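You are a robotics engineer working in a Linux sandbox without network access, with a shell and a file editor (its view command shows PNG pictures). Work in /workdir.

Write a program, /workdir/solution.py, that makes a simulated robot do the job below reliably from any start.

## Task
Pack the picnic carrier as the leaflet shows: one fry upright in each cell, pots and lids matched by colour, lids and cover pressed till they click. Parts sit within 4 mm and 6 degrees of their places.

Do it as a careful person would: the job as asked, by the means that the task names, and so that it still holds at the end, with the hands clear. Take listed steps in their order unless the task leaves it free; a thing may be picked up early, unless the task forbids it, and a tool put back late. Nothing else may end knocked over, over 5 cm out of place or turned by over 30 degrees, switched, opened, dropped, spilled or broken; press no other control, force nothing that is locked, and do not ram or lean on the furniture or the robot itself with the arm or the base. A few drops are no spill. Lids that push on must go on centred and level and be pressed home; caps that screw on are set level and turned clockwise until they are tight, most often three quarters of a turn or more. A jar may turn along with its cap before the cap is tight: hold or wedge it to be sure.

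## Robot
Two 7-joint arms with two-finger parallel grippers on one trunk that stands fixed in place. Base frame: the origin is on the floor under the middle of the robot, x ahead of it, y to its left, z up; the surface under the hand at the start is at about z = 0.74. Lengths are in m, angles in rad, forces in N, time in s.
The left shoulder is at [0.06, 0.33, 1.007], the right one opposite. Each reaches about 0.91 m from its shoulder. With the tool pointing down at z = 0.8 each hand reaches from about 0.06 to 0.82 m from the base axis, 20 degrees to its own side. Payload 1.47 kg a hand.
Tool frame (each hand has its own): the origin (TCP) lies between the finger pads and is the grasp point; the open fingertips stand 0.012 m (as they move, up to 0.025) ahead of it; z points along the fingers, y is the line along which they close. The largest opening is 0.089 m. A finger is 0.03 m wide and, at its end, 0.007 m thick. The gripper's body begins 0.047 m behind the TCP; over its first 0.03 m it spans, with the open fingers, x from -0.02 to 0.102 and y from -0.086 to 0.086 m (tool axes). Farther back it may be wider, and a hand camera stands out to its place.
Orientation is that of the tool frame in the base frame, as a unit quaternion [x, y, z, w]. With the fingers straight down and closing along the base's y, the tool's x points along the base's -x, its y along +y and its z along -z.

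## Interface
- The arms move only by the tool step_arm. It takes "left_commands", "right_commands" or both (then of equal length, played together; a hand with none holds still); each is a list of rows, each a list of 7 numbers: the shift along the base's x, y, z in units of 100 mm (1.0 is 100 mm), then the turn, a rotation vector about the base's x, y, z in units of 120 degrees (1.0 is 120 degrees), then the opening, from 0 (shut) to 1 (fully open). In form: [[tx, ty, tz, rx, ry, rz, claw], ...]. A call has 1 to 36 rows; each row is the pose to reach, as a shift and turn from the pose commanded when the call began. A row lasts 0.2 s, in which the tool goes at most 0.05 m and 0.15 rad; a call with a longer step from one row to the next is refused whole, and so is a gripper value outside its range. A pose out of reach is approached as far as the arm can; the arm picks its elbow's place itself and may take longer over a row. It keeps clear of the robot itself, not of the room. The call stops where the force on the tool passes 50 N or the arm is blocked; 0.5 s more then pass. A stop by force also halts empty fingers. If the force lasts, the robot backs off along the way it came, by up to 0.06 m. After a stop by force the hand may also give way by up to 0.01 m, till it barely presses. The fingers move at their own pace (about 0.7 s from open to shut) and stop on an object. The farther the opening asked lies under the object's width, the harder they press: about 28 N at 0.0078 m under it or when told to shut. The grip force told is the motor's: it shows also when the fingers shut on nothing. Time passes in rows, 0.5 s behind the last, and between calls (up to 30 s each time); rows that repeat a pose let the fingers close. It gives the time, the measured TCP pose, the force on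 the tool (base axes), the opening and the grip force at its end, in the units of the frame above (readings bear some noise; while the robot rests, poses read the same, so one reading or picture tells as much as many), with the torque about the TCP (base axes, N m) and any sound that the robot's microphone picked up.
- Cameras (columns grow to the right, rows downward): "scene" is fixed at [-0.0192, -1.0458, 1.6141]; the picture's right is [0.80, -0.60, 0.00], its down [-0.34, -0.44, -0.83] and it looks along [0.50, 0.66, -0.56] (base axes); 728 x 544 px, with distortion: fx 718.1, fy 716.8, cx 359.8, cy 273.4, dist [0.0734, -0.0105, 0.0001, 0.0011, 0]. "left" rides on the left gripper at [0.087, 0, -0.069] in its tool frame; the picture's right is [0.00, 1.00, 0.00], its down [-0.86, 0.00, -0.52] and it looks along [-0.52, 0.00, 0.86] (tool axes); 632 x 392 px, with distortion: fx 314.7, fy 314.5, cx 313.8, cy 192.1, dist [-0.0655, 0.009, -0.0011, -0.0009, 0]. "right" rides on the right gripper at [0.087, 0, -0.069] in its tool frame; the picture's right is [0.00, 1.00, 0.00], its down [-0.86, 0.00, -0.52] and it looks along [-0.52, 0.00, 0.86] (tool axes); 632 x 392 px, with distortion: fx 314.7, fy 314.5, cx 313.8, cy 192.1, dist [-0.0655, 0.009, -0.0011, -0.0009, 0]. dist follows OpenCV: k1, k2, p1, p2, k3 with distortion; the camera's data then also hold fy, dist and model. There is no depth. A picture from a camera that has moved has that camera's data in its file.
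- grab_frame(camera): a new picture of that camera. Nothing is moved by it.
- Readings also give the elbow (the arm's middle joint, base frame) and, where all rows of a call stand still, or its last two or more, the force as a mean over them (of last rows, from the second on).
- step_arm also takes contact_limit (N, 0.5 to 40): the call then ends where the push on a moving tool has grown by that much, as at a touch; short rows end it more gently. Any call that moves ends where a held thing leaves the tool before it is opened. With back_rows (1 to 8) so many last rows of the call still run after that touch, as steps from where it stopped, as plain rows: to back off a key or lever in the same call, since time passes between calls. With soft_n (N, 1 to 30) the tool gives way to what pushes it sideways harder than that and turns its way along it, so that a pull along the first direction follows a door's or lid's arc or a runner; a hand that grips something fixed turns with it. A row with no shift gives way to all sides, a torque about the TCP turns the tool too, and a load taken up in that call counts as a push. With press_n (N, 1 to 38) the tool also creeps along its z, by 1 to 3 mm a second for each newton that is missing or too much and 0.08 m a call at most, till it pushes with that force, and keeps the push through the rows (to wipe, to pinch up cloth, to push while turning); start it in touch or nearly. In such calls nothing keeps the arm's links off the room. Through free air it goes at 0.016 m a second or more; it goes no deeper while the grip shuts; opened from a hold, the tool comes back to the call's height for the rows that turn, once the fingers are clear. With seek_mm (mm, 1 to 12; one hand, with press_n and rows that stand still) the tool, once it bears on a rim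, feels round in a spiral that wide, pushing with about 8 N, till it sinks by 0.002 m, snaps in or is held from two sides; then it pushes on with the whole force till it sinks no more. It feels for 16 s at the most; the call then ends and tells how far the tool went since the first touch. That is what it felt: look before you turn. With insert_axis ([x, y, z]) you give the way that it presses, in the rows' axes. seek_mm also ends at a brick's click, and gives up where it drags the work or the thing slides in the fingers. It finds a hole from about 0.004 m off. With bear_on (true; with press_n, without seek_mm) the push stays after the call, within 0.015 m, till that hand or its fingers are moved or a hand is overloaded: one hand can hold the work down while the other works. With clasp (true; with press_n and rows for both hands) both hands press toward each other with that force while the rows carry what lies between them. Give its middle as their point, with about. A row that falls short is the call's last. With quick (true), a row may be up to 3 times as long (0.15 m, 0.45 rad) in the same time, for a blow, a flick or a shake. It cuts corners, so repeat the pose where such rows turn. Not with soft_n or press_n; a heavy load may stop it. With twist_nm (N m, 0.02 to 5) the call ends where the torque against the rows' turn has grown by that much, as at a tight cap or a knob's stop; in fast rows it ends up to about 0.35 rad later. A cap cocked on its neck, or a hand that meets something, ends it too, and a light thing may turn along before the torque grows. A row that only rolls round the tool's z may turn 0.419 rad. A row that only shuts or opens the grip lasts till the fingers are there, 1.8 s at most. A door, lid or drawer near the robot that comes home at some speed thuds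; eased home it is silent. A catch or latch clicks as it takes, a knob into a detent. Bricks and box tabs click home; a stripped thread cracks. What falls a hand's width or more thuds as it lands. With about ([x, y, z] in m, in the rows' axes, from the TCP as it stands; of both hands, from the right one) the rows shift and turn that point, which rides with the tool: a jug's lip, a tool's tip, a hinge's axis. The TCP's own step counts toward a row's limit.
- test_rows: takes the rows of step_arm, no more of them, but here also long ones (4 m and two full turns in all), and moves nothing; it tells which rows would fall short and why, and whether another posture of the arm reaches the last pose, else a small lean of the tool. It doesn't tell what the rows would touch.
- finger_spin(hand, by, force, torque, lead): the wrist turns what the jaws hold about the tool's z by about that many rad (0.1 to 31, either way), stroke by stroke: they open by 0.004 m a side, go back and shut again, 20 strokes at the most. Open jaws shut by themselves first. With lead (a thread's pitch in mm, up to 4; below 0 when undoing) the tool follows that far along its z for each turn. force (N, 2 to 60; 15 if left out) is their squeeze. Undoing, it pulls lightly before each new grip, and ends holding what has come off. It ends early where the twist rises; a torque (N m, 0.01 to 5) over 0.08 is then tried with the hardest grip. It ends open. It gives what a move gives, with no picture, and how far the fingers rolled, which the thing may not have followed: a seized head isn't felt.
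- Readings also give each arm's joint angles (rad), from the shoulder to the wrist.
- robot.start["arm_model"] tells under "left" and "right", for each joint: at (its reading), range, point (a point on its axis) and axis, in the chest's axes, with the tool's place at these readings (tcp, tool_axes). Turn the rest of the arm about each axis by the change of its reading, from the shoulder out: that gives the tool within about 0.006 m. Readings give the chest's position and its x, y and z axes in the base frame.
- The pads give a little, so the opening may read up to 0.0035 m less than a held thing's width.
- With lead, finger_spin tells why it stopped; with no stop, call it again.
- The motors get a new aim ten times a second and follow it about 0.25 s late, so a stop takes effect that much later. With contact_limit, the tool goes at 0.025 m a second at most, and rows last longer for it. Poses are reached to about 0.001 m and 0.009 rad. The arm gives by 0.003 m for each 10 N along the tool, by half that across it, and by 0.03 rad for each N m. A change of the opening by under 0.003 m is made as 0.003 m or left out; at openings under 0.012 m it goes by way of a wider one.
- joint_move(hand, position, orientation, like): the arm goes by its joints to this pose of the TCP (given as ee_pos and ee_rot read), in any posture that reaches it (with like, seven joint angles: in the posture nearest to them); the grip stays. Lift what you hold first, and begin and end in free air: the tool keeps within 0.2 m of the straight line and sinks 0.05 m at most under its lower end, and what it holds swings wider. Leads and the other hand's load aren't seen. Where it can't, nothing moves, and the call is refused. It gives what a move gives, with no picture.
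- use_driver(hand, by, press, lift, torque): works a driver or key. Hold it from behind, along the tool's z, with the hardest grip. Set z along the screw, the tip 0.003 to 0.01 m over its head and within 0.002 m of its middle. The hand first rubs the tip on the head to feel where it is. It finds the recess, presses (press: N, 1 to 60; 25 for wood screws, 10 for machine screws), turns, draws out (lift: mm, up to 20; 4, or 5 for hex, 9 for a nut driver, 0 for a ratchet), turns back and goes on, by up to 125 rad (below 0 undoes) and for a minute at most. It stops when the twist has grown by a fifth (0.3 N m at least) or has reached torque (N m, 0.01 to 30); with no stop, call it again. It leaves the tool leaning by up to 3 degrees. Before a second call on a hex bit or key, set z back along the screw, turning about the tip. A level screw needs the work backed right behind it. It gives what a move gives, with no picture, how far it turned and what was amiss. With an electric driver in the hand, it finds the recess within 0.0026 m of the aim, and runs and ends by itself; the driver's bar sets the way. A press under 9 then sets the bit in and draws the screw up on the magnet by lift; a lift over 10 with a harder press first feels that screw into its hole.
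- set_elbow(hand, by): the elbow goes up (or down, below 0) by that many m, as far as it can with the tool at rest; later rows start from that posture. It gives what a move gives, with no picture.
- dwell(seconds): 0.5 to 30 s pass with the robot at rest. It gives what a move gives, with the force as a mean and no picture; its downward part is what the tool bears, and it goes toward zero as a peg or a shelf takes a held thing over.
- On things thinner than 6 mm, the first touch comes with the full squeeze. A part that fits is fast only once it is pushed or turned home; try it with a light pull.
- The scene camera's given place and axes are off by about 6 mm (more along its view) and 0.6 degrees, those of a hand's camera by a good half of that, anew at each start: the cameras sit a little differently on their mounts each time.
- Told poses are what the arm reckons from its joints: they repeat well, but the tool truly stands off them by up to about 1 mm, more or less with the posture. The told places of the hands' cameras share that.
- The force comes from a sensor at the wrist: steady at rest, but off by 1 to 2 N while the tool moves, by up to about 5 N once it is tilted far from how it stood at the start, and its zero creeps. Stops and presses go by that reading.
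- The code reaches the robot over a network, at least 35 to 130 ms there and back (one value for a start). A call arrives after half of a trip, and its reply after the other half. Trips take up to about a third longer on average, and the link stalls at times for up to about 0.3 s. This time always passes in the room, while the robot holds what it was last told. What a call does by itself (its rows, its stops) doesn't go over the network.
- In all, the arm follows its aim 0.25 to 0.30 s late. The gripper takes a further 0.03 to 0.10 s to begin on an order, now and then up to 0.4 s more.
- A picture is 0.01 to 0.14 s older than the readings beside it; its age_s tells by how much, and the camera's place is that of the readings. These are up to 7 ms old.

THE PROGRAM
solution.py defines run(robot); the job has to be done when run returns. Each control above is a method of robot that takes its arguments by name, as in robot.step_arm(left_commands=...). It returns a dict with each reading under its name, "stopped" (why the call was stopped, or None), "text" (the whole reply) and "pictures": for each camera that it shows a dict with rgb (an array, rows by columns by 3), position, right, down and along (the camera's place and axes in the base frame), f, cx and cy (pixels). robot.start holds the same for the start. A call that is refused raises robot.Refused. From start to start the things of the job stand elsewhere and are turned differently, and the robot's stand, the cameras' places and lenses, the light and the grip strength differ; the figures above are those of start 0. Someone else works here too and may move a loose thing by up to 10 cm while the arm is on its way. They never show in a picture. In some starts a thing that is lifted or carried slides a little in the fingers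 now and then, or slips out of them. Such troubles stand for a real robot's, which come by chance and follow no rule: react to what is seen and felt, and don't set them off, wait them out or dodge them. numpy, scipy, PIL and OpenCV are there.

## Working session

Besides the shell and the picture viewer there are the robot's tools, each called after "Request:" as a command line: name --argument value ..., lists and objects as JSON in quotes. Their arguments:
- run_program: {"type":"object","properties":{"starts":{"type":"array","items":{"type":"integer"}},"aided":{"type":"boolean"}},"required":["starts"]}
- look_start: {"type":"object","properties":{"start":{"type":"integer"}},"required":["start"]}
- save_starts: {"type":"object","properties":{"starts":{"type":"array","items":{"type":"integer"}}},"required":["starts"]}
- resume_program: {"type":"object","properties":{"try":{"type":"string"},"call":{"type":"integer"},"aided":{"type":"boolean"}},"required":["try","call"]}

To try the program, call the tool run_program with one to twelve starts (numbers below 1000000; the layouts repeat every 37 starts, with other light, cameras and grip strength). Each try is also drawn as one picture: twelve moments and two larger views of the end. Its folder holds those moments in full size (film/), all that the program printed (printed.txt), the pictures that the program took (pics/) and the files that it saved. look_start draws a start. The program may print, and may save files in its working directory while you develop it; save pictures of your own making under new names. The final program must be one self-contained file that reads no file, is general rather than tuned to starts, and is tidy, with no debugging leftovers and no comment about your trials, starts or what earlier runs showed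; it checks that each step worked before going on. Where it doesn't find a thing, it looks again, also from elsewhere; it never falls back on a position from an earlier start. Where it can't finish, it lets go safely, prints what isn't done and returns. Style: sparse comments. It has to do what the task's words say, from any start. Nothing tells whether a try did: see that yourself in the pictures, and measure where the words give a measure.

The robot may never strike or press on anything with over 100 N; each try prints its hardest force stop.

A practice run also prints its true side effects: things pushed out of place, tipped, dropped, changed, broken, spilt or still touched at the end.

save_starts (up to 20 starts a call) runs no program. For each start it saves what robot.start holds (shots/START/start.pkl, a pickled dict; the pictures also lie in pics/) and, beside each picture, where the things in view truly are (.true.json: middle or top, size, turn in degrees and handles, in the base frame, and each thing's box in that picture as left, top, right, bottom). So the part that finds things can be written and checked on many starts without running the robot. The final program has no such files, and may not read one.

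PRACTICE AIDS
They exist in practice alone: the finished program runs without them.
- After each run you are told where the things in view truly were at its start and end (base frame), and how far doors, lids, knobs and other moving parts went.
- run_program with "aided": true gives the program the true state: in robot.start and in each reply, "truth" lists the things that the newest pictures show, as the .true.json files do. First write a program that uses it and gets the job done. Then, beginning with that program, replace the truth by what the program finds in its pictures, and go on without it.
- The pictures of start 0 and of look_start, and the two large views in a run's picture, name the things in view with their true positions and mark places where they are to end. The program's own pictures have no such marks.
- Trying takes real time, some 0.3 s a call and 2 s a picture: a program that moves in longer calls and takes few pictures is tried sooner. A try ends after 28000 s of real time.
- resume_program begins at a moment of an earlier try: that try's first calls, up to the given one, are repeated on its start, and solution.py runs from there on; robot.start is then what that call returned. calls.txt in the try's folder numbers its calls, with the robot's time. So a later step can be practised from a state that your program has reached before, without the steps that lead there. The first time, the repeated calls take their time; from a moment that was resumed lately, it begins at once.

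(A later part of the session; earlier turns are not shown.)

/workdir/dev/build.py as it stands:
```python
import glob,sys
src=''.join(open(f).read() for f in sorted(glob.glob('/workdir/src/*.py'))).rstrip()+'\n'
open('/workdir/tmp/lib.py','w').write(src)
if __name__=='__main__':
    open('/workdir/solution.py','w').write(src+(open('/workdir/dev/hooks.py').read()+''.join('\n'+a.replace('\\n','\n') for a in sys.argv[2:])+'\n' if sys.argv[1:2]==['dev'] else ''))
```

```bash
cd /workdir; sed -n 271,530p src/60_job.py
```

```text
        arm.grip(0)
        if not max(plan.width - 4.5, 0.45 * plan.width) < arm.width < plan.width + 4.5:
            arm.grip(plan.pick.opening)
            arm.shunned.append(pick)
            raise Trouble(f"the grip on the {thing.name} missed")
        return plan

    def lift(self, thing):
        """Pick a thing up; returns the spot that it is meant for."""
        plan = self.take(thing, self.choose)
        arm, start = plan.arm, plan.pick.spot.pose
        leaving = start[:3, 2] if thing.carrier is self.rack and start[2, 2] > 0.9 else UP
        arm.load, arm.hold, arm.origin = thing, plan.width, plan.pick
        arm.grasp = inv(over(plan.pick.tool, arm.T)) @ start
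        thing.put(arm.T @ arm.grasp, arm)
        arm.go(arm.within_reach(shifted(arm.T, *16 * leaving), 1), step=8)
        return plan.place.spot

    def placing(self, arm, spots):
        """How to bring the held thing to one of the spots, or just over it, with the grip as it is."""
        grips, relief = Grips(arm.width, inv(arm.load.local)[None], None), self.relief(arm.load)
        for z in 0, 2, 4, 7:
            raised = [spot._replace(pose=shifted(spot.pose, z=z), drop=spot.drop + z) for spot in spots]
            if (stop := Stops(arm, None, grips, raised, relief, NARROW).best(0)).tool is not None:
                break
        return stop

    def release(self, arm, opening, T, carrier=None, seat=None):
        thing, arm.load = arm.load, None
        thing.put(T, carrier, seat)
        arm.grip(opening)

    def set_down(self, arm, spot=None):
        """Put the held thing down: at the given spot, else at a free one, else where it came from."""
        thing = arm.load
        choices = [[spot] if spot else [], variants(thing.shape, self.parking(thing))]
        if thing.shape in DIVIDERS:
            if any(self.insert(arm, self.rack, spots, 17) for spots in choices):
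                return
            choices = []
        stops = (self.placing(arm, spots) for spots in choices)
        stop = next((stop for stop in stops if stop.tool is not None), arm.origin)
        self.travel(arm, stop.tool)
        self.descend(arm, shifted(stop.tool, z=-6), 3, 14)
        self.release(arm, stop.opening, shifted(stop.spot.pose, z=-stop.spot.drop))
        if stop is arm.origin:
            thing.lose()

    def hover(self, arm, home, spots, entry, checked):
        """Bring the held thing just over one of the spots in a home's frame, by sight; returns the stop, or None."""
        thing = arm.load
        stop = self.placing(arm, carried(home.T, spots))
        for _ in range(6):
            if stop.tool is None:
                break
            chosen = carried(inv(home.T), [stop.spot])
            if gap(arm.T, over(stop.tool, arm.T), 100) > 8:
                self.travel(arm, stop.tool)
            low = shifted(stop.tool, z=entry - stop.spot.drop)
            if arm.T[2, 3] > low[2, 3] + 12 and checked:
                self.descend(arm, low, 5, 0)
            view = self.look(arm)
            if not self.check_grip(arm, view):
                break
            self.check_home(home, view)
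            stop, checked = self.placing(arm, carried(home.T, chosen)), True
            if stop.tool is None:
                stop = self.placing(arm, carried(home.T, spots))
            elif gap(arm.T, over(stop.tool, arm.T), 100) < 8 and arm.T[2, 3] < low[2, 3] + 14:
                return stop
        return None

    def insert(self, arm, home, spots, entry):
        """Put the held thing into a home, starting from a height over one of the spots; returns whether it went in."""
        thing, spots = arm.load, carried(inv(home.T), spots)
        tries = (0, 0), (0, 0), (1.5, 0), (-1.5, 0), (0, 1.5), (0, -1.5), (3.2, 0), (-3.2, 0)
        if home is self.rack:
            tries = [(0, y) for y in (0, 1.2, -1.2, 2.4, -2.4, 3.6, -3.6)]
        for k, (x, y) in enumerate(tries[:1 if thing.shape is FRY else None]):
            if (stop := self.hover(arm, home, spots, entry, k > 0)) is None:
                break
            across, drop = (home.T if home is self.rack else stop.tool)[:2, 1], stop.spot.drop
            target = shifted(stop.tool, *(y * across + x * across[::-1] * (-1, 1)), -3)
            short = self.descend(arm, target, 4) - 3
            if short + drop < np.clip(entry - 15, 7, 30) or short < 2:
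                self.release(arm, stop.opening, shifted(stop.spot.pose, z=-drop), home, stop.spot.seat)
                return True
            self.back_off(arm, max(entry - drop - short, 6))
        return False

    def move(self, thing):
        """Carry a thing home, or to where it can be gripped anew; returns whether it is home."""
        spot = None if thing.carrier in self.arms else self.lift(thing)
        self.use(thing.carrier)
        for arm in self.arms:
            arm.clicks = 0
        if spot and spot.seat is None:
            self.set_down(self.active, spot)
        elif not self.insert(self.active, thing.home, variants(thing.shape, self.goals(thing)), thing.entry):
            self.set_down(self.active)
        return thing.seat is not None

    def touch(self, thing, spots, force):
        """Bear on one of the spots on a thing with shut fingers; returns the arm and its pose just clear of there."""
        relief, stops = self.relief(thing), []
        for arm in self.arms:
            options = Stops(arm, None, POKES, spots, relief, [0])
            stops += [(options.best(g), POKES.costs[g] + 6 * (arm is not self.active), arm)
                      for g in np.argsort(options.bounds + POKES.costs)[:6]]
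        stop, _, arm = min(stops, key=lambda s: s[0].cost + s[1])
        if stop.tool is None:
            raise Trouble(f"the {thing.name} cannot be reached")
        self.use(arm)
        self.travel(arm, shifted(stop.tool, z=thing.drops[-1] + 8))
        arm.grip(0)
        self.descend(arm, shifted(stop.tool, z=-6 - force), force, force + 10)
        return arm, stop.tool

    def press(self, thing, force):
        """Press on the middle of a thing's top; returns how far above its seat it stayed, roughly."""
        arm, clear = self.touch(thing, [Spot(thing.T @ pose(z=2 * thing.shape.half[2]))], force)
        proud = arm.T[2, 3] - clear[2, 3] + 3
        arm.go(arm.within_reach(shifted(clear, z=10), 1), step=10)
        return proud

    def drag(self, thing):
        """Slide a thing that cannot be gripped toward open space, with the fingertips on its top."""
        own = Relief([(thing.shape, thing.T)], np.float32(0)).maps[0]
        points = np.c_[np.argwhere(own) + CORNER, own[own > 0]][::11]
        taken = ~self.bare | (self.relief(thing).maps[0] > apply(thing.T, thing.shape.corners)[:, 2].min() + 4)
        room = cv2.distanceTransform((~taken).astype(np.uint8), cv2.DIST_L2, 5)
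        shift = max(slides(points, taken, 130) or 15 * SIDES,
                    key=lambda s: np.minimum(room[cells_of(points + s)], 70).mean() - 0.1 * norm(s) + RANDOM.random())
        spots = [Spot(pose(*p), norm(p - thing.centre) / 8) for p in points[::len(points) // 40 + 1]]
        try:
            arm, _ = self.touch(thing, spots, 3)
            start = shifted(arm.T, z=-2)
            arm.go(start, arm.within_reach(shifted(start, *shift)), step=5, touch=12)
            thing.put(shifted(thing.T, *(arm.T - start)[:3, 3]))
        finally:
            thing.lose()

    def fasten(self, thing):
        """Press a thing home if it needs that; returns whether it is."""
        if thing.shape is SHORT:
            return any(self.press(thing, force) < 2.5 for force in (6, 14))
        for force in (24, 34) if thing in (*self.lids, self.cover) else ():
            self.press(thing, force)
            if any(arm.clicks for arm in self.arms):
                break
        else:
            return thing not in (*self.lids, self.cover)
        return True

    def inspect(self, thing):
        """Whether pictures show a thing at its seat."""
        arm = self.active or self.handy(thing.centre)
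        if thing.shape is FRY:
            return self.check_upright(thing, arm)
        self.travel(arm, self.vantage(thing, arm.T))
        view = self.look(arm)
        self.check_home(thing.home, view)
        if self.refit(thing, [view], 2, 2):
            return True
        views = self.circle(thing.centre, 220)
        return self.follow(self.base, views) and self.refit(thing, views, 2, 2, 0.25)

    def pack(self, thing):
        """Bring a thing home, whatever state it is in; returns whether that worked."""
        for _ in range(12):
            try:
                if thing.T is None:
                    self.recover(thing)
                if thing.seat is None and not self.move(thing):
                    continue
                if self.fasten(thing) and self.inspect(thing):
                    return True
                thing.lose()
                raise Trouble(f"the {thing.name} does not sit right")
            except Trouble as trouble:
                print(trouble)
                self.retreat()
        return False

    def straighten(self, fry):
        """Set a fry anew while it stands off the middle of its cell; returns whether it is still packed."""
        for _ in range(2):
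            if not fry.astray():
                break
            try:
                self.move(fry)
            except Trouble as trouble:
                print(trouble)
                self.retreat()
            if not self.pack(fry):
                return False
        return True

    def draw_near(self):
        """Slide the carrier by its holder toward the arm that serves the rack, if it is at the end of its reach."""
        def slack(point):
            return arm.slack(tool(*point[:2], self.floor + 140, 0))

        def choose(holder):
            plan = best_plan({a: 0 for a in self.arms}, HOLDER, [Spot(holder.T)], [Spot(holder.T)], self.relief(holder))
            if plan.arm is None:
                raise Trouble("no grip on the holder")
            return plan

        arm = min(self.arms, key=lambda a: norm(self.long.centre - a.shoulder))
        centre = self.holder.centre
        if slack(centre) > 12:
            return
        rim = apply(self.base.T, pieces(outline(91, 72, 0), 6)[:, :3])
        taken = ~self.bare | (self.relief(self.base).maps[12] > self.floor + 1)
        if shifts := [s for s in slides(rim, taken, 260) if slack(centre + s) > slack(centre) + 5]:
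            shift = max(shifts, key=lambda s: min(slack(centre + s), 45) - 0.1 * norm(s))
            arm = self.take(self.holder, choose).arm
            start = arm.T
            arm.go(shifted(start, *shift), step=5, touch=18)
            self.base.put(shifted(self.base.T, *(arm.T - start)[:3, 3]))
            arm.grip(arm.width + 10)
            self.inspect(self.holder)

    def work(self):
        """Pack the parts in the leaflet's order; returns those that are not done."""
        todo = list(self.parts)
        try:
            self.survey()
            while todo:
                if todo[0] is self.long:
                    self.draw_near()
                if todo[0].shape is FRY:
                    todo[:-1] = sorted(todo[:-1], key=lambda fry: np.inf if fry.T is None else fry.centre[0])
                if todo[0] is self.cover and not all(self.pack(fry) and self.straighten(fry) for fry in self.fries):
                    break
                if not self.pack(todo[0]) or todo[0].shape is FRY and not self.straighten(todo[0]):
                    break
                todo.pop(0)
        except Trouble as trouble:
            print(trouble)
        for arm in self.arms:
            if arm.load:
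                self.use(arm)
                with suppress(Trouble):
                    self.set_down(arm)
        self.park()
        return todo


def run(robot):
    left = Job(robot).work()
    print("not done: " + ", ".join(thing.name for thing in left) if left else "the carrier is packed")
```

```bash
cd /workdir; ls shots | tr '\n' ' '; echo; ls runs | tail -12 | tr '\n' ' '; df -h . | tail -1; python dev/build.py dev 'MAX_TROUBLE=25' && tail -3 solution.py; cat dev/ev.sh dev/fl.sh dev/lg.sh; cat dev/rl.py
```

```text
0 1 10 11 12 13 14 15 16 17 18 19 2 20 21 22 23 24 25 26 27 28 29 3 30 31 32 33 34 35 36 4 5 6 7 8 9 
017_start5 017_start7 017_start8 018_start5 019_start5 020_start5 021_start1 021_start16 021_start26 021_start3 021_start34 021_start8 /dev/vda        252G  3.4G   78G   5% /
    Job.pack = p

MAX_TROUBLE=25
#!/bin/bash
# ev.sh RUN from to : events only
W=${W:-135} /workdir/dev/lg.sh $1 $2 $3 | grep -v "refit BASE\|refit HOLDER\|refit RACK\|refit TRAY\|search.*q 0.[0123]\|descend\|RECOVER \|placing end\|test:" | sed -E 's/ bear -?[0-9]+//g; s/ open [0-9]+//g'
#!/bin/bash
# fl.sh RUN: short story of the fries
W=200 /workdir/dev/lg.sh $1 ${2:-0} ${3:-9999} all | awk '/PACK fry/{f=1} /PACK cover/{f=0} f' | grep -E "inspect|TROUBLE|took w|insert| plan |placing [0-9]" | awk '/ plan /{p=$0;next} /placing/{l=$0;next} /took/{sub(/.*pick/,"",p); sub(/ place.*/,"",p); printf "%s w%s %s", $1,$4,p; next} /insert/{split(l,a," "); printf " -> lean %s seat %s drop %s %s;", a[5],a[11],a[13],$3; next} {sub(/inspect fry/,""); sub(/local/,""); sub(/ 4.0 /," "); sub(/ tilt 0.0\)/,")"); print " " $0}' | sed -E 's/ bear -?[0-9]+ slack -?[0-9]+//; s/TRUE off//; s/ +/ /g'
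#!/bin/bash
# lg.sh RUN from to [all]: compact log between call numbers
f=/workdir/runs/$1/log.txt
awk -v a=${2:-0} -v b=${3:-99999} '{n=substr($1,2)+0; if ($1 ~ /^\[/) cur=n; if (cur>=a && cur<=b) print}' $f | { if [ -z "$4" ]; then grep -v "    step\|joint_move\| placing [0-9]"; else cat; fi; } | sed -E 's/^\[([0-9]+) [0-9]+s\]/\1/; s/ [0-9.]+s$//; s/-0\. /0 /g; s/([0-9])\. /\1 /g; s/\.\]/]/g; s/ +/ /g; s/\[ /[/g; s/ \]/]/g; s/ r \[-?0(\.[012])? -?0(\.[012])? -?0(\.[012])?\]//' | cut -c1-${W:-170}
"""offline loader of a dev run: R=Run(folder); R.view(n); R.fits"""
import sys,glob,json,pickle,os; sys.path[:0]=['/workdir/dev','/workdir/tmp']
import build
from lib import *
import lib
from montage import montage
np.set_printoptions(suppress=True,precision=1,linewidth=200)
def shape_of(name):
    return getattr(lib,name) if hasattr(lib,name) else POTS[name[:-3]] if name.endswith('pot') else LIDS[name[:-3]]
class A: pass
class Run:
    def __init__(s,folder):
        s.folder=folder if os.path.exists(folder) else '/workdir/runs/'+folder
        s.D=pickle.load(open(s.folder+'/dev.pkl','rb')); s.fits=s.D['fits']
        files=sorted((f for f in glob.glob(s.folder+'/pics/*.png') if not os.path.basename(f).startswith('000_') and 'scene' not in f),key=lambda f:int(os.path.basename(f).split('_')[0]))
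        s.meta={m['n']:dict(m,file=f) for m,f in zip(s.D['meta'],files[-len(s.D['meta']):])}; s.cache={}
    def view(s,n):
        if n not in s.cache:
            m=s.meta[n]; p=json.load(open(m['file'][:-3]+'json')); p['rgb']=cv2.imread(m['file'])[...,::-1].copy()
            a=A(); a.grey=s.D['grey'][m['side']]; a.width=m['opening']; a.T=m['tool']; a.camera=s.D['cameras'][m['side']]; a.side=m['side']; a.load=m.get('load',True if s.meta[n].get('force') else None)
            v=View(p,a,m.get("haze",0.0)); v.n=n; s.cache[n]=v
        return s.cache[n]
    def job(s,n):
        m=s.meta[min(s.meta,key=lambda k:abs(k-n))]; r=A(); r.start=pickle.load(open('/workdir/shots/0/start.pkl','rb')); j=Job(r)
        for a in j.arms: a.T=a.rest
        g=dict(vars(lib)); exec(open('/workdir/dev/state.py').read(),g); g['_restore'](j,dict(s.D,meta=m))
        j.active.T=m['tool']; j.active.width=m['opening']; j.active.joints=m['q']; return j
    def things(s,n): return [(shape_of(sh),T) for _,sh,T in s.meta[n]['things'] if T is not None]
def show(T): return '(%.1f %.1f %.1f yaw %.1f tilt %.1f)'%(*T[:3,3],np.degrees(np.arctan2(T[1,0],T[0,0])),angle(T[:3,2],np.array([0,0,1.])))
def draw(v,things=(),others=(),crop=False,size=632,gain=1.2,text=''):
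    uv=np.vstack([np.zeros((0,2))]+[v.project(v.edges(s,T,[o for o in others if o[1] is not T])[0]) for s,T in things])
    if crop:
        al=np.vstack([v.project(apply(T,s.corners)) for s,T in things]); c=(al.max(0)+al.min(0))/2; h=np.ptp(al,axis=0).max()/2*1.15+6; k=size/(2*h); o=c-h; W=H=size
    else: k=size/632; o=np.zeros(2); W,H=size,int(392*k)
    im=cv2.warpAffine(v.rgb[...,::-1].copy(),np.array([[k,0,-o[0]*k],[0,k,-o[1]*k]]),(W,H),flags=cv2.INTER_CUBIC); im=np.clip(im*gain,0,255).astype(np.uint8)
    for p in (uv-o)*k: cv2.circle(im,tuple((p*16).astype(int).tolist()),14,(255,0,255),-1,cv2.LINE_AA,4)
    cv2.putText(im,text or str(v.n),(4,14),0,0.5,(0,0,255),1,cv2.LINE_AA)
    return im
if __name__=='__main__':
    # rl.py RUN cols size n[:fit] ...   n:f draws the fits made on that picture, n:a all things
    R=Run(sys.argv[1]); ims=[]
    for a in sys.argv[4:]:
        n,*k=a.split(':'); n=min(R.meta,key=lambda m:abs(m-int(n))); v=R.view(n)
        if k==['a']: th=R.things(n); ims.append(draw(v,th,th,size=int(sys.argv[3])))
        elif k:
            F=[f for f in R.fits if n in f['views'] and (k[0]=='f' or k[0] in f['shape'] or k[0] in f['who'])]
            F=list({f['shape']:f for f in F}.values())
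            im=draw(v,size=int(sys.argv[3]))
            for f in F:
                uv=v.project(v.edges(shape_of(f['shape']),f['U'],[(shape_of(s),T) for s,T in f['others']])[0])*int(sys.argv[3])/632
                for p in uv: cv2.circle(im,tuple((p*16).astype(int).tolist()),14,(255,0,255),-1,cv2.LINE_AA,4)
            ims.append(im)
        else: ims.append(draw(v,size=int(sys.argv[3])))
    c=int(sys.argv[2]); ims+=[ims[0]*0]*(-len(ims)%c)
    cv2.imwrite('/workdir/tmp/o.png',np.vstack([np.hstack(ims[i:i+c]) for i in range(0,len(ims),c)]))
```

Request:
run_program --starts '[113,117,120,121,122,125,126,128,130,131]'

```text
start 113: the program ran to its end; ended at 1290 s after 633 calls; force stops 0; side effects: none; picture: runs/022_start113/film.png
truly, at the start (base frame, m): carrier base middle [0.658, -0.049, 0.754], turned -92.0 degrees; mayonnaise pot middle [0.558, -0.229, 0.761], turned -69.0 degrees; horseradish pot middle [0.632, -0.357, 0.761], turned 52.0 degrees; mustard pot middle [0.793, -0.079, 0.761], turned 96.0 degrees; ice pack middle [0.476, 0.244, 0.771], turned -135.0 degrees; parmesan shaker middle [0.788, -0.016, 0.773], turned -127.0 degrees; fry holder middle [0.51, 0.095, 0.765], turned 122.0 degrees; long divider middle [0.691, 0.142, 0.771], turned -90.0 degrees; short divider middle [0.651, 0.142, 0.771], turned -90.0 degrees; short divider middle [0.611, 0.142, 0.771], turned -90.0 degrees; zucchini fry middle [0.622, 0.388, 0.762], turned -100.0 degrees; zucchini fry middle [0.613, 0.347, 0.762], turned -107.0 degrees; zucchini fry middle [0.602, 0.299, 0.762], turned -101.0 degrees; zucchini fry middle [0.728, 0.367, 0.762], turned -105.0 degrees; zucchini fry middle [0.717, 0.318, 0.762], turned -99.0 degrees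; zucchini fry middle [0.707, 0.276, 0.762], turned -103.0 degrees
truly, at the end (base frame, m): carrier base middle [0.664, -0.047, 0.754], turned -92.0 degrees; horseradish pot middle [0.701, -0.049, 0.767], turned 80.0 degrees; mustard pot middle [0.699, -0.104, 0.767], turned 109.0 degrees; ice pack middle [0.659, -0.1, 0.777], turned 88.0 degrees; parmesan shaker middle [0.622, -0.099, 0.779], turned -128.0 degrees; fry holder middle [0.639, -0.015, 0.771], turned -92.0 degrees; long divider middle [0.639, -0.016, 0.775], turned -92.0 degrees; short divider middle [0.64, 0.001, 0.775], turned -2.0 degrees; short divider middle [0.638, -0.032, 0.775], turned -2.0 degrees; zucchini fry middle [0.623, -0.047, 0.788], turned 177.0 degrees; zucchini fry middle [0.625, -0.014, 0.788], turned -92.0 degrees; zucchini fry middle [0.657, -0.017, 0.788], turned -2.0 degrees; zucchini fry middle [0.652, -0.05, 0.788], turned -90.0 degrees; zucchini fry middle [0.624, 0.017, 0.788], turned -1.0 degrees; zucchini fry middle [0.657, 0.017, 0.788], turned -3.0 degrees; white pot lid middle [0.703, 0.006, 0.787], turned -21.0 degrees
77 the grip on the white pot missed
515 no grip on the fry
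529 something is in the way of the fry
596 no grip on the fry
633 the carrier is packed

start 117: the program ran to its end; ended at 1090 s after 567 calls; force stops 0; side effects: none; picture: runs/022_start117/film.png
truly, at the start (base frame, m): carrier base middle [0.635, -0.004, 0.754], turned -9.0 degrees; mayonnaise pot middle [0.512, -0.293, 0.761], turned -147.0 degrees; horseradish pot middle [0.593, -0.262, 0.761], turned 162.0 degrees; mustard pot middle [0.72, -0.138, 0.761], turned -88.0 degrees; ice pack middle [0.445, 0.277, 0.771], turned -112.0 degrees; parmesan shaker middle [0.492, -0.021, 0.773], turned 41.0 degrees; fry holder middle [0.451, 0.136, 0.765], turned -149.0 degrees; long divider middle [0.737, 0.161, 0.771], turned -87.0 degrees; short divider middle [0.697, 0.159, 0.771], turned -87.0 degrees; short divider middle [0.657, 0.157, 0.771], turned -87.0 degrees; zucchini fry middle [0.605, 0.443, 0.762], turned -88.0 degrees; zucchini fry middle [0.604, 0.401, 0.762], turned -95.0 degrees; zucchini fry middle [0.604, 0.351, 0.762], turned -89.0 degrees; zucchini fry middle [0.713, 0.445, 0.762], turned -93.0 degrees; zucchini fry middle [0.712, 0.395, 0.762], turned -87.0 degrees; zucchini fry middle [0.712, 0.351, 0.762], turned -91.0 degrees
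truly, at the end (base frame, m): carrier base middle [0.64, 0.0, 0.754], turned -10.0 degrees; horseradish pot middle [0.646, 0.037, 0.767], turned -162.0 degrees; mustard pot middle [0.701, 0.028, 0.767], turned -172.0 degrees; ice pack middle [0.692, -0.012, 0.777], turned -10.0 degrees; parmesan shaker middle [0.687, -0.048, 0.779], turned 31.0 degrees; fry holder middle [0.605, -0.021, 0.771], turned 170.0 degrees; long divider middle [0.606, -0.021, 0.775], turned 170.0 degrees; short divider middle [0.621, -0.024, 0.775], turned -100.0 degrees; short divider middle [0.589, -0.018, 0.775], turned -100.0 degrees; zucchini fry middle [0.572, -0.031, 0.788], turned 170.0 degrees; zucchini fry middle [0.635, -0.045, 0.788], turned 172.0 degrees; zucchini fry middle [0.576, 0.002, 0.788], turned 170.0 degrees; zucchini fry middle [0.643, -0.011, 0.788], turned -9.0 degrees; zucchini fry middle [0.604, -0.035, 0.788], turned -102.0 degrees; zucchini fry middle [0.611, -0.004, 0.788], turned 172.0 degrees; white pot lid middle [0.592, 0.046, 0.787], turned 35.0 degrees
567 the carrier is packed

start 120: the program ran to its end; ended at 969 s after 524 calls; force stops 0; side effects: none; picture: runs/022_start120/film.png
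truly, at the start (base frame, m): carrier base middle [0.637, -0.02, 0.754], turned -130.0 degrees; mayonnaise pot middle [0.592, -0.2, 0.761], turned -114.0 degrees; horseradish pot middle [0.62, -0.419, 0.761], turned 105.0 degrees; mustard pot middle [0.692, -0.214, 0.761], turned 52.0 degrees; ice pack middle [0.468, 0.221, 0.771], turned -111.0 degrees; parmesan shaker middle [0.763, -0.226, 0.773], turned 15.0 degrees; fry holder middle [0.573, 0.195, 0.765], turned -94.0 degrees; long divider middle [0.748, 0.164, 0.771], turned -85.0 degrees; short divider middle [0.708, 0.161, 0.771], turned -85.0 degrees; short divider middle [0.669, 0.157, 0.771], turned -85.0 degrees; zucchini fry middle [0.591, 0.437, 0.762], turned -105.0 degrees; zucchini fry middle [0.578, 0.397, 0.762], turned -112.0 degrees; zucchini fry middle [0.563, 0.35, 0.762], turned -106.0 degrees; zucchini fry middle [0.695, 0.407, 0.762], turned -110.0 degrees; zucchini fry middle [0.68, 0.359, 0.762], turned -104.0 degrees; zucchini fry middle [0.666, 0.318, 0.762], turned -108.0 degrees
truly, at the end (base frame, m): carrier base middle [0.645, -0.016, 0.754], turned -129.0 degrees; mayonnaise pot middle [0.709, 0.003, 0.767], turned -123.0 degrees; horseradish pot middle [0.674, -0.039, 0.767], turned 95.0 degrees; mustard pot middle [0.639, -0.081, 0.767], turned 58.0 degrees; ice pack middle [0.608, -0.055, 0.777], turned -129.0 degrees; parmesan shaker middle [0.58, -0.032, 0.779], turned 36.0 degrees; fry holder middle [0.644, 0.025, 0.771], turned -129.0 degrees; long divider middle [0.645, 0.025, 0.775], turned -129.0 degrees; short divider middle [0.655, 0.038, 0.775], turned -39.0 degrees; short divider middle [0.634, 0.012, 0.775], turned -39.0 degrees; zucchini fry middle [0.655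, 0.06, 0.788], turned -127.0 degrees; zucchini fry middle [0.611, 0.012, 0.788], turned -39.0 degrees; zucchini fry middle [0.631, 0.034, 0.788], turned -129.0 degrees; zucchini fry middle [0.659, 0.014, 0.788], turned 139.0 degrees; zucchini fry middle [0.635, -0.013, 0.788], turned -39.0 degrees; zucchini fry middle [0.68, 0.042, 0.788], turned 141.0 degrees
524 the carrier is packed

start 121: the program ran to its end; ended at 1274 s after 648 calls; force stops 0; side effects: none; picture: runs/022_start121/film.png
truly, at the start (base frame, m): carrier base middle [0.651, 0.013, 0.754], turned -98.0 degrees; mayonnaise pot middle [0.554, -0.227, 0.761], turned -84.0 degrees; horseradish pot middle [0.576, -0.345, 0.761], turned -99.0 degrees; mustard pot middle [0.635, -0.144, 0.761], turned -83.0 degrees; ice pack middle [0.529, 0.34, 0.771], turned -11.0 degrees; parmesan shaker middle [0.792, -0.014, 0.773], turned -151.0 degrees; fry holder middle [0.569, 0.211, 0.765], turned -102.0 degrees; long divider middle [0.747, 0.218, 0.771], turned -70.0 degrees; short divider middle [0.71, 0.205, 0.771], turned -70.0 degrees; short divider middle [0.672, 0.191, 0.771], turned -70.0 degrees; zucchini fry middle [0.685, 0.424, 0.762], turned -78.0 degrees; zucchini fry middle [0.692, 0.383, 0.762], turned -85.0 degrees; zucchini fry middle [0.699, 0.333, 0.762], turned -79.0 degrees; zucchini fry middle [0.792, 0.443, 0.762], turned -83.0 degrees; zucchini fry middle [0.799, 0.393, 0.762], turned -77.0 degrees; zucchini fry middle [0.805, 0.351, 0.762], turned -81.0 degrees
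truly, at the end (base frame, m): carrier base middle [0.656, 0.014, 0.754], turned -98.0 degrees; mayonnaise pot middle [0.7, 0.063, 0.767], turned -137.0 degrees; ice pack middle [0.645, -0.04, 0.777], turned -98.0 degrees; parmesan shaker middle [0.608, -0.033, 0.779], turned -144.0 degrees; fry holder middle [0.632, 0.046, 0.771], turned -98.0 degrees; long divider middle [0.632, 0.046, 0.775], turned -98.0 degrees; short divider middle [0.63, 0.03, 0.775], turned 172.0 degrees; short divider middle [0.635, 0.063, 0.775], turned -8.0 degrees; zucchini fry middle [0.65, 0.043, 0.788], turned -8.0 degrees; zucchini fry middle [0.653, 0.075, 0.788], turned -5.0 degrees; zucchini fry middle [0.612, 0.017, 0.788], turned 172.0 degrees; zucchini fry middle [0.62, 0.079, 0.788], turned -8.0 degrees; zucchini fry middle [0.618, 0.046, 0.788], turned 1.0 degrees; zucchini fry middle [0.643, 0.01, 0.788], turned -11.0 degrees; white pot lid middle [0.7, 0.063, 0.787], turned 165.0 degrees; purple pot lid middle [0.692, 0.009, 0.786], turned -61.0 degrees
236 the ice pack left the fingers
462 the fry left the fingers
580 no grip on the fry
584 no grip on the fry
648 the carrier is packed

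start 122: the program ran to its end; ended at 1094 s after 575 calls; force stops 0; side effects: none; picture: runs/022_start122/film.png
truly, at the start (base frame, m): carrier base middle [0.656, 0.067, 0.754], turned 97.0 degrees; mayonnaise pot middle [0.602, -0.159, 0.761], turned -86.0 degrees; horseradish pot middle [0.622, -0.267, 0.761], turned 29.0 degrees; mustard pot middle [0.676, -0.108, 0.761], turned 86.0 degrees; ice pack middle [0.478, 0.294, 0.771], turned -53.0 degrees; parmesan shaker middle [0.784, -0.04, 0.773], turned 14.0 degrees; fry holder middle [0.506, 0.078, 0.765], turned 108.0 degrees; long divider middle [0.66, 0.263, 0.771], turned -87.0 degrees; short divider middle [0.62, 0.261, 0.771], turned -87.0 degrees; short divider middle [0.58, 0.259, 0.771], turned -87.0 degrees; zucchini fry middle [0.594, 0.47, 0.762], turned -79.0 degrees; zucchini fry middle [0.6, 0.429, 0.762], turned -86.0 degrees; zucchini fry middle [0.607, 0.38, 0.762], turned -80.0 degrees; zucchini fry middle [0.701, 0.489, 0.762], turned -84.0 degrees; zucchini fry middle [0.708, 0.439, 0.762], turned -78.0 degrees; zucchini fry middle [0.714, 0.396, 0.762], turned -82.0 degrees
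truly, at the end (base frame, m): carrier base middle [0.666, 0.07, 0.754], turned 97.0 degrees; mayonnaise pot middle [0.636, 0.011, 0.767], turned -79.0 degrees; horseradish pot middle [0.629, 0.066, 0.767], turned 51.0 degrees; mustard pot middle [0.623, 0.12, 0.767], turned 94.0 degrees; ice pack middle [0.663, 0.123, 0.777], turned -83.0 degrees; parmesan shaker middle [0.7, 0.128, 0.779], turned 21.0 degrees; fry holder middle [0.698, 0.043, 0.771], turned 97.0 degrees; long divider middle [0.698, 0.044, 0.775], turned -83.0 degrees; short divider middle [0.697, 0.06, 0.775], turned 7.0 degrees; short divider middle [0.7, 0.027, 0.775], turned -173.0 degrees; zucchini fry middle [0.682, 0.042, 0.788], turned -82.0 degrees; zucchini fry middle [0.71, 0.079, 0.788], turned 7.0 degrees; zucchini fry middle [0.678, 0.074, 0.788], turned -83.0 degrees; zucchini fry middle [0.686, 0.009, 0.788], turned 98.0 degrees; zucchini fry middle [0.715, 0.043, 0.788], turned 7.0 degrees; zucchini fry middle [0.719, 0.011, 0.788], turned 7.0 degrees
575 the carrier is packed

start 125: the program ran to its end; ended at 996 s after 539 calls; force stops 0; side effects: none; picture: runs/022_start125/film.png
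truly, at the start (base frame, m): carrier base middle [0.638, -0.122, 0.754], turned -112.0 degrees; mayonnaise pot middle [0.584, -0.394, 0.761], turned -66.0 degrees; horseradish pot middle [0.56, -0.5, 0.761], turned -150.0 degrees; mustard pot middle [0.693, -0.293, 0.761], turned -141.0 degrees; ice pack middle [0.446, 0.114, 0.771], turned 50.0 degrees; parmesan shaker middle [0.583, -0.298, 0.773], turned 45.0 degrees; fry holder middle [0.466, -0.005, 0.765], turned -112.0 degrees; long divider middle [0.717, 0.08, 0.771], turned -95.0 degrees; short divider middle [0.677, 0.083, 0.771], turned -95.0 degrees; short divider middle [0.637, 0.087, 0.771], turned -95.0 degrees; zucchini fry middle [0.519, 0.292, 0.762], turned -76.0 degrees; zucchini fry middle [0.527, 0.252, 0.762], turned -83.0 degrees; zucchini fry middle [0.537, 0.202, 0.762], turned -77.0 degrees; zucchini fry middle [0.625, 0.316, 0.762], turned -81.0 degrees; zucchini fry middle [0.634, 0.267, 0.762], turned -75.0 degrees; zucchini fry middle [0.643, 0.225, 0.762], turned -79.0 degrees
truly, at the end (base frame, m): carrier base middle [0.625, -0.092, 0.754], turned -112.0 degrees; mayonnaise pot middle [0.68, -0.055, 0.767], turned -43.0 degrees; horseradish pot middle [0.659, -0.106, 0.767], turned -127.0 degrees; mustard pot middle [0.638, -0.157, 0.767], turned -134.0 degrees; ice pack middle [0.601, -0.14, 0.777], turned -114.0 degrees; parmesan shaker middle [0.567, -0.125, 0.779], turned 52.0 degrees; fry holder middle [0.612, -0.053, 0.771], turned -112.0 degrees; long divider middle [0.611, -0.053, 0.775], turned -112.0 degrees; short divider middle [0.618, -0.038, 0.775], turned -22.0 degrees; short divider middle [0.605, -0.068, 0.775], turned -22.0 degrees; zucchini fry middle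 [0.598, -0.046, 0.788], turned -113.0 degrees; zucchini fry middle [0.61, -0.018, 0.788], turned 157.0 degrees; zucchini fry middle [0.584, -0.078, 0.788], turned -113.0 degrees; zucchini fry middle [0.64, -0.029, 0.788], turned -22.0 degrees; zucchini fry middle [0.614, -0.093, 0.788], turned -22.0 degrees; zucchini fry middle [0.627, -0.062, 0.788], turned -22.0 degrees
246 the grip on the holder missed
539 the carrier is packed

start 126: the program ran to its end; ended at 1298 s after 662 calls; force stops 0; side effects: none; picture: runs/022_start126/film.png
truly, at the start (base frame, m): carrier base middle [0.675, 0.061, 0.754], turned 177.0 degrees; mayonnaise pot middle [0.683, -0.174, 0.761], turned 168.0 degrees; horseradish pot middle [0.603, -0.358, 0.761], turned -153.0 degrees; mustard pot middle [0.598, -0.141, 0.761], turned -91.0 degrees; ice pack middle [0.521, 0.182, 0.771], turned 159.0 degrees; parmesan shaker middle [0.762, -0.059, 0.773], turned 142.0 degrees; fry holder middle [0.498, -0.011, 0.765], turned 152.0 degrees; long divider middle [0.708, 0.266, 0.771], turned -85.0 degrees; short divider middle [0.668, 0.263, 0.771], turned -85.0 degrees; short divider middle [0.628, 0.259, 0.771], turned -85.0 degrees; zucchini fry middle [0.606, 0.464, 0.762], turned -77.0 degrees; zucchini fry middle [0.613, 0.424, 0.762], turned -84.0 degrees; zucchini fry middle [0.621, 0.374, 0.762], turned -78.0 degrees; zucchini fry middle [0.711, 0.486, 0.762], turned -82.0 degrees; zucchini fry middle [0.72, 0.437, 0.762], turned -76.0 degrees; zucchini fry middle [0.728, 0.394, 0.762], turned -80.0 degrees
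truly, at the end (base frame, m): carrier base middle [0.682, 0.061, 0.754], turned 177.0 degrees; mayonnaise pot middle [0.735, 0.022, 0.767], turned 105.0 degrees; mustard pot middle [0.625, 0.027, 0.767], turned -79.0 degrees; ice pack middle [0.629, 0.068, 0.777], turned 178.0 degrees; parmesan shaker middle [0.632, 0.105, 0.779], turned 155.0 degrees; fry holder middle [0.715, 0.086, 0.771], turned 177.0 degrees; long divider middle [0.715, 0.086, 0.775], turned 177.0 degrees; short divider middle [0.698, 0.087, 0.775], turned -93.0 degrees; short divider middle [0.731, 0.085, 0.775], turned -93.0 degrees; zucchini fry middle [0.715, 0.102, 0.788], turned -4.0 degrees; zucchini fry middle [0.715, 0.07, 0.788], turned -4.0 degrees; zucchini fry middle [0.68, 0.07, 0.788], turned -169.0 degrees; zucchini fry middle [0.679, 0.106, 0.788], turned -95.0 degrees; zucchini fry middle [0.749, 0.099, 0.788], turned -3.0 degrees; zucchini fry middle [0.747, 0.067, 0.788], turned -2.0 degrees; white pot lid middle [0.736, 0.022, 0.787], turned 170.0 degrees
591 something is in the way of the fry
598 no grip on the fry
662 the carrier is packed

start 128: the program ran to its end; ended at 968 s after 475 calls; force stops 0; side effects: none; picture: runs/022_start128/film.png
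truly, at the start (base frame, m): carrier base middle [0.614, 0.05, 0.754], turned -178.0 degrees; mayonnaise pot middle [0.674, -0.192, 0.761], turned -110.0 degrees; horseradish pot middle [0.687, -0.297, 0.761], turned 43.0 degrees; mustard pot middle [0.629, -0.096, 0.761], turned 74.0 degrees; ice pack middle [0.49, 0.397, 0.771], turned -120.0 degrees; parmesan shaker middle [0.746, -0.08, 0.773], turned 179.0 degrees; fry holder middle [0.529, 0.233, 0.765], turned 52.0 degrees; long divider middle [0.711, 0.216, 0.771], turned -106.0 degrees; short divider middle [0.672, 0.227, 0.771], turned -106.0 degrees; short divider middle [0.634, 0.238, 0.771], turned -106.0 degrees; zucchini fry middle [0.671, 0.436, 0.762], turned -73.0 degrees; zucchini fry middle [0.68, 0.396, 0.762], turned -80.0 degrees; zucchini fry middle [0.692, 0.347, 0.762], turned -74.0 degrees; zucchini fry middle [0.775, 0.465, 0.762], turned -78.0 degrees; zucchini fry middle [0.787, 0.416, 0.762], turned -72.0 degrees; zucchini fry middle [0.797, 0.374, 0.762], turned -76.0 degrees
truly, at the end (base frame, m): carrier base middle [0.621, 0.054, 0.754], turned -178.0 degrees; ice pack middle [0.567, 0.055, 0.777], turned -178.0 degrees; parmesan shaker middle [0.566, 0.093, 0.779], turned -163.0 degrees; fry holder middle [0.65, 0.082, 0.771], turned -177.0 degrees; long divider middle [0.734, 0.192, 0.757], turned -142.0 degrees; short divider middle [0.675, 0.228, 0.771], turned -105.0 degrees; short divider middle [0.636, 0.239, 0.771], turned -105.0 degrees; zucchini fry middle [0.671, 0.436, 0.762], turned -73.0 degrees; zucchini fry middle [0.68, 0.396, 0.762], turned -80.0 degrees; zucchini fry middle [0.692, 0.347, 0.762], turned -74.0 degrees; zucchini fry middle [0.775, 0.465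, 0.762], turned -78.0 degrees; zucchini fry middle [0.787, 0.416, 0.762], turned -72.0 degrees; zucchini fry middle [0.797, 0.374, 0.762], turned -76.0 degrees; white pot lid middle [0.677, 0.019, 0.786], turned 147.0 degrees; purple pot lid middle [0.623, 0.017, 0.786], turned -119.0 degrees; yellow pot lid middle [0.567, 0.015, 0.786], turned -112.0 degrees
79 the grip on the white pot missed
84 the white pot is not where it was
199 the white lid left the fingers
356 the long divider left the fingers
371 no grip on the long divider
382 the long divider cannot be reached
392 the long divider cannot be reached
402 the long divider cannot be reached
412 the long divider cannot be reached
422 the long divider cannot be reached
432 the long divider cannot be reached
442 the long divider cannot be reached
452 the long divider cannot be reached
462 the long divider cannot be reached
472 the long divider cannot be reached
475 not done: long divider, short divider, short divider, fry, fry, fry, f

start 130: the program ran to its end; ended at 1175 s after 642 calls; force stops 0; side effects: none; picture: runs/022_start130/film.png
truly, at the start (base frame, m): carrier base middle [0.595, -0.06, 0.754], turned -90.0 degrees; mayonnaise pot middle [0.665, -0.235, 0.761], turned -115.0 degrees; horseradish pot middle [0.525, -0.403, 0.761], turned -115.0 degrees; mustard pot middle [0.571, -0.241, 0.761], turned -25.0 degrees; ice pack middle [0.536, 0.227, 0.771], turned -43.0 degrees; parmesan shaker middle [0.734, -0.039, 0.773], turned 125.0 degrees; fry holder middle [0.448, 0.052, 0.765], turned 76.0 degrees; long divider middle [0.661, 0.098, 0.771], turned -88.0 degrees; short divider middle [0.621, 0.097, 0.771], turned -88.0 degrees; short divider middle [0.581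, 0.095, 0.771], turned -88.0 degrees; zucchini fry middle [0.677, 0.331, 0.762], turned -92.0 degrees; zucchini fry middle [0.674, 0.289, 0.762], turned -99.0 degrees; zucchini fry middle [0.669, 0.24, 0.762], turned -93.0 degrees; zucchini fry middle [0.785, 0.325, 0.762], turned -97.0 degrees; zucchini fry middle [0.781, 0.275, 0.762], turned -91.0 degrees; zucchini fry middle [0.777, 0.232, 0.762], turned -95.0 degrees
truly, at the end (base frame, m): carrier base middle [0.604, -0.055, 0.754], turned -90.0 degrees; mayonnaise pot middle [0.642, 0.0, 0.767], turned -101.0 degrees; horseradish pot middle [0.642, -0.054, 0.767], turned -83.0 degrees; mustard pot middle [0.642, -0.11, 0.767], turned -11.0 degrees; ice pack middle [0.601, -0.109, 0.777], turned -90.0 degrees; parmesan shaker middle [0.564, -0.108, 0.779], turned 123.0 degrees; fry holder middle [0.578, -0.026, 0.771], turned 90.0 degrees; long divider middle [0.578, -0.026, 0.775], turned -90.0 degrees; short divider middle [0.578, -0.009, 0.775], turned 0.0 degrees; short divider middle [0.578, -0.042, 0.775], turned 0.0 degrees; zucchini fry middle [0.595, 0.008, 0.788], turned 0.0 degrees; zucchini fry middle [0.561, -0.027, 0.788], turned 89.0 degrees; zucchini fry middle [0.595, -0.027, 0.788], turned 0.0 degrees; zucchini fry middle [0.595, -0.061, 0.788], turned 0.0 degrees; zucchini fry middle [0.562, 0.006, 0.788], turned 0.0 degrees; zucchini fry middle [0.562, -0.061, 0.788], turned 180.0 degrees
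484 the grip on the fry missed
499 the fry is not where it was
642 the carrier is packed

start 131: the program ran to its end; ended at 986 s after 528 calls; force stops 0; side effects: none; picture: runs/022_start131/film.png
truly, at the start (base frame, m): carrier base middle [0.636, 0.055, 0.754], turned -94.0 degrees; mayonnaise pot middle [0.541, -0.212, 0.761], turned -120.0 degrees; horseradish pot middle [0.589, -0.334, 0.761], turned -157.0 degrees; mustard pot middle [0.76, -0.095, 0.761], turned -169.0 degrees; ice pack middle [0.497, 0.361, 0.771], turned -110.0 degrees; parmesan shaker middle [0.776, 0.033, 0.773], turned -30.0 degrees; fry holder middle [0.509, 0.228, 0.765], turned 67.0 degrees; long divider middle [0.749, 0.221, 0.771], turned -82.0 degrees; short divider middle [0.71, 0.216, 0.771], turned -82.0 degrees; short divider middle [0.67, 0.21, 0.771], turned -82.0 degrees; zucchini fry middle [0.664, 0.432, 0.762], turned -88.0 degrees; zucchini fry middle [0.663, 0.391, 0.762], turned -95.0 degrees; zucchini fry middle [0.662, 0.341, 0.762], turned -89.0 degrees; zucchini fry middle [0.772, 0.433, 0.762], turned -93.0 degrees; zucchini fry middle [0.771, 0.383, 0.762], turned -87.0 degrees; zucchini fry middle [0.77, 0.34, 0.762], turned -91.0 degrees
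truly, at the end (base frame, m): carrier base middle [0.644, 0.055, 0.754], turned -94.0 degrees; mayonnaise pot middle [0.685, 0.107, 0.767], turned 176.0 degrees; horseradish pot middle [0.681, 0.053, 0.767], turned -102.0 degrees; mustard pot middle [0.678, -0.003, 0.767], turned -157.0 degrees; ice pack middle [0.637, 0.001, 0.777], turned -94.0 degrees; parmesan shaker middle [0.601, 0.003, 0.779], turned -35.0 degrees; fry holder middle [0.62, 0.087, 0.771], turned 86.0 degrees; long divider middle [0.62, 0.088, 0.775], turned -94.0 degrees; short divider middle [0.619, 0.071, 0.775], turned 176.0 degrees; short divider middle [0.622, 0.104, 0.775], turned -4.0 degrees; zucchini fry middle [0.639, 0.119, 0.788], turned -4.0 degrees; zucchini fry middle [0.637, 0.086, 0.788], turned -4.0 degrees; zucchini fry middle [0.603, 0.089, 0.788], turned 176.0 degrees; zucchini fry middle [0.635, 0.055, 0.788], turned 176.0 degrees; zucchini fry middle [0.606, 0.122, 0.788], turned -3.0 degrees; zucchini fry middle [0.6, 0.055, 0.788], turned 176.0 degrees
528 the carrier is packed
```

```bash
cd /workdir; ls runs/022_start121 runs/022_start121/film | tr '\n' ' '; tail -3 runs/022_start121/calls.txt
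dev/fl.sh 022_start121; echo; dev/fl.sh 022_start126
```

```text
runs/022_start121: calls.txt chart.png dev.pkl film film.png log.txt pics printed.txt solution.py  runs/022_start121/film: 00_0s.png 01_35s.png 02_90s.png 03_143s.png 04_208s.png 05_297s.png 06_458s.png 07_632s.png 08_780s.png 09_914s.png 10_1131s.png 11_1274s.png 646 1266.3 s grab_frame
647 1272.2 s step_arm
648 1274.4 s step_arm
372 w20.0 [5.9 lean 45 open 28] -> lean -45 seat 1 drop 0 True; 385 1.00 (0.4 17.6 yaw 90.3) 
393 w20.0 [2.3 lean 45 open 34] -> lean -45 seat 3 drop 0 True; 408 1.00 (-31.1 16.7 yaw 91.9) 
419 w20.0 [4.0 lean 60 open 34] -> lean -30 seat 4 drop 0 True; 430 1.00 (32.0 -16.2 yaw -88.9) 
439 w20.0 [2.3 lean 45 open 34] -> lean -45 seat 2 drop 8 True; 451 1.00 (-30.4 -16.9 yaw 89.3) 
459 w20.0 [3.9 lean 45 open 28] 462 TROUBLE the fry left the fingers
491 w18.5 [4.7 lean 31 open 28] -> lean -60 seat 5 drop 8 True; 506 1.00 (29.9 18.3 yaw 86.7) 
514 w20.0 [4.8 lean 30 open 28] -> lean 30 seat 0 drop 4 True; 529 1.00 (1.8 -20.0 yaw 87.7) 
537 w20.0 [2.0 lean -15 open 28] -> lean -15 seat 0 drop 4 True; 551 1.00 (1.2 -14.2 yaw 101.8) 
559 w20.0 [3.9 lean 45 open 28] -> lean -45 seat 5 drop 8 True; 574 1.00 (35.8 17.2 yaw 91.9) 
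 577 1.00 (-30.4 -16.9 yaw 89.9) 
 580 1.00 (1.8 -14.2 yaw 100.8) 
 580 TROUBLE no grip on the fry
 584 1.00 (1.9 -14.1 yaw 100.3) 
 584 TROUBLE no grip on the fry
 588 1.00 (0.5 -14.2 yaw 98.3) 
 591 1.00 (0.5 17.7 yaw 90.6) 
 594 1.00 (-31.8 16.5 yaw 94.5) 
 597 1.00 (36.2 17.4 yaw 89.5) 
608 w20.0 [4.0 lean 15 open 28] -> lean 15 seat 5 drop 4 True; 618 1.00 (33.9 16.0 yaw 90.1) 
 621 1.00 (32.2 -16.1 yaw -87.5) 

355 w20.0 [5.9 lean 45 open 28] -> lean -45 seat 0 drop 0 True; 368 1.00 (-0.4 -16.1 yaw 179.5) 
376 w20.0 [2.3 lean 45 open 34] -> lean -45 seat 1 drop 8 True; 391 1.00 (-0.4 19.6 yaw 77.2) 
403 w19.6 [0.4 lean 15 open 34] -> lean 15 seat 1 drop 4 True; 417 1.00 (0.3 14.8 yaw 169.7) 
424 w20.0 [0.9 lean 15 open 34] -> lean 15 seat 1 drop 2 True; 438 1.00 (-1.6 16.3 yaw -75.6) 
446 w20.0 [2.3 lean 45 open 34] -> lean -45 seat 4 drop 8 True; 458 1.00 (32.7 -13.2 yaw -177.9) 
470 w18.5 [0.1 lean 0 open 34] -> lean 1 seat 5 drop 0 True; 481 1.00 (34.0 17.0 yaw -178.7) 
489 w20.0 [2.3 lean 45 open 34] -> lean -45 seat 4 drop 8 True; 502 1.00 (32.3 -13.9 yaw -179.7) 
510 w20.0 [3.9 lean 45 open 28] -> lean -45 seat 2 drop 8 True; 526 1.00 (-33.6 -15.3 yaw -177.8) 
534 w20.0 [3.9 lean 45 open 28] -> lean -45 seat 3 drop 8 True; 550 1.00 (-33.3 17.8 yaw 178.9) 
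 553 1.00 (-0.4 -16.1 yaw 179.7) 
 556 1.00 (32.1 -13.5 yaw 178.9) 
568 w20.0 [4.7 lean 30 open 28] -> lean 30 seat 4 drop 8 True; 582 1.00 (36.0 -17.7 yaw 90.3) 
 591 TROUBLE something is in the way of the fry
 595 1.00 (36.1 -17.5 yaw 88.4) 
 598 1.00 (-32.7 17.8 yaw 79.9) 
 598 TROUBLE no grip on the fry
 602 1.00 (-33.3 17.8 yaw 177.8) 
 605 1.00 (-33.7 -15.0 yaw -177.6) 
 608 1.00 (-1.8 15.8 yaw 178.6) 
 611 1.00 (34.0 17.7 yaw 76.7) 
618 w19.6 [2.1 lean -15 open 28] -> lean -15 seat 5 drop 4 True; 630 1.00 (33.6 16.6 yaw -90.6) 
```

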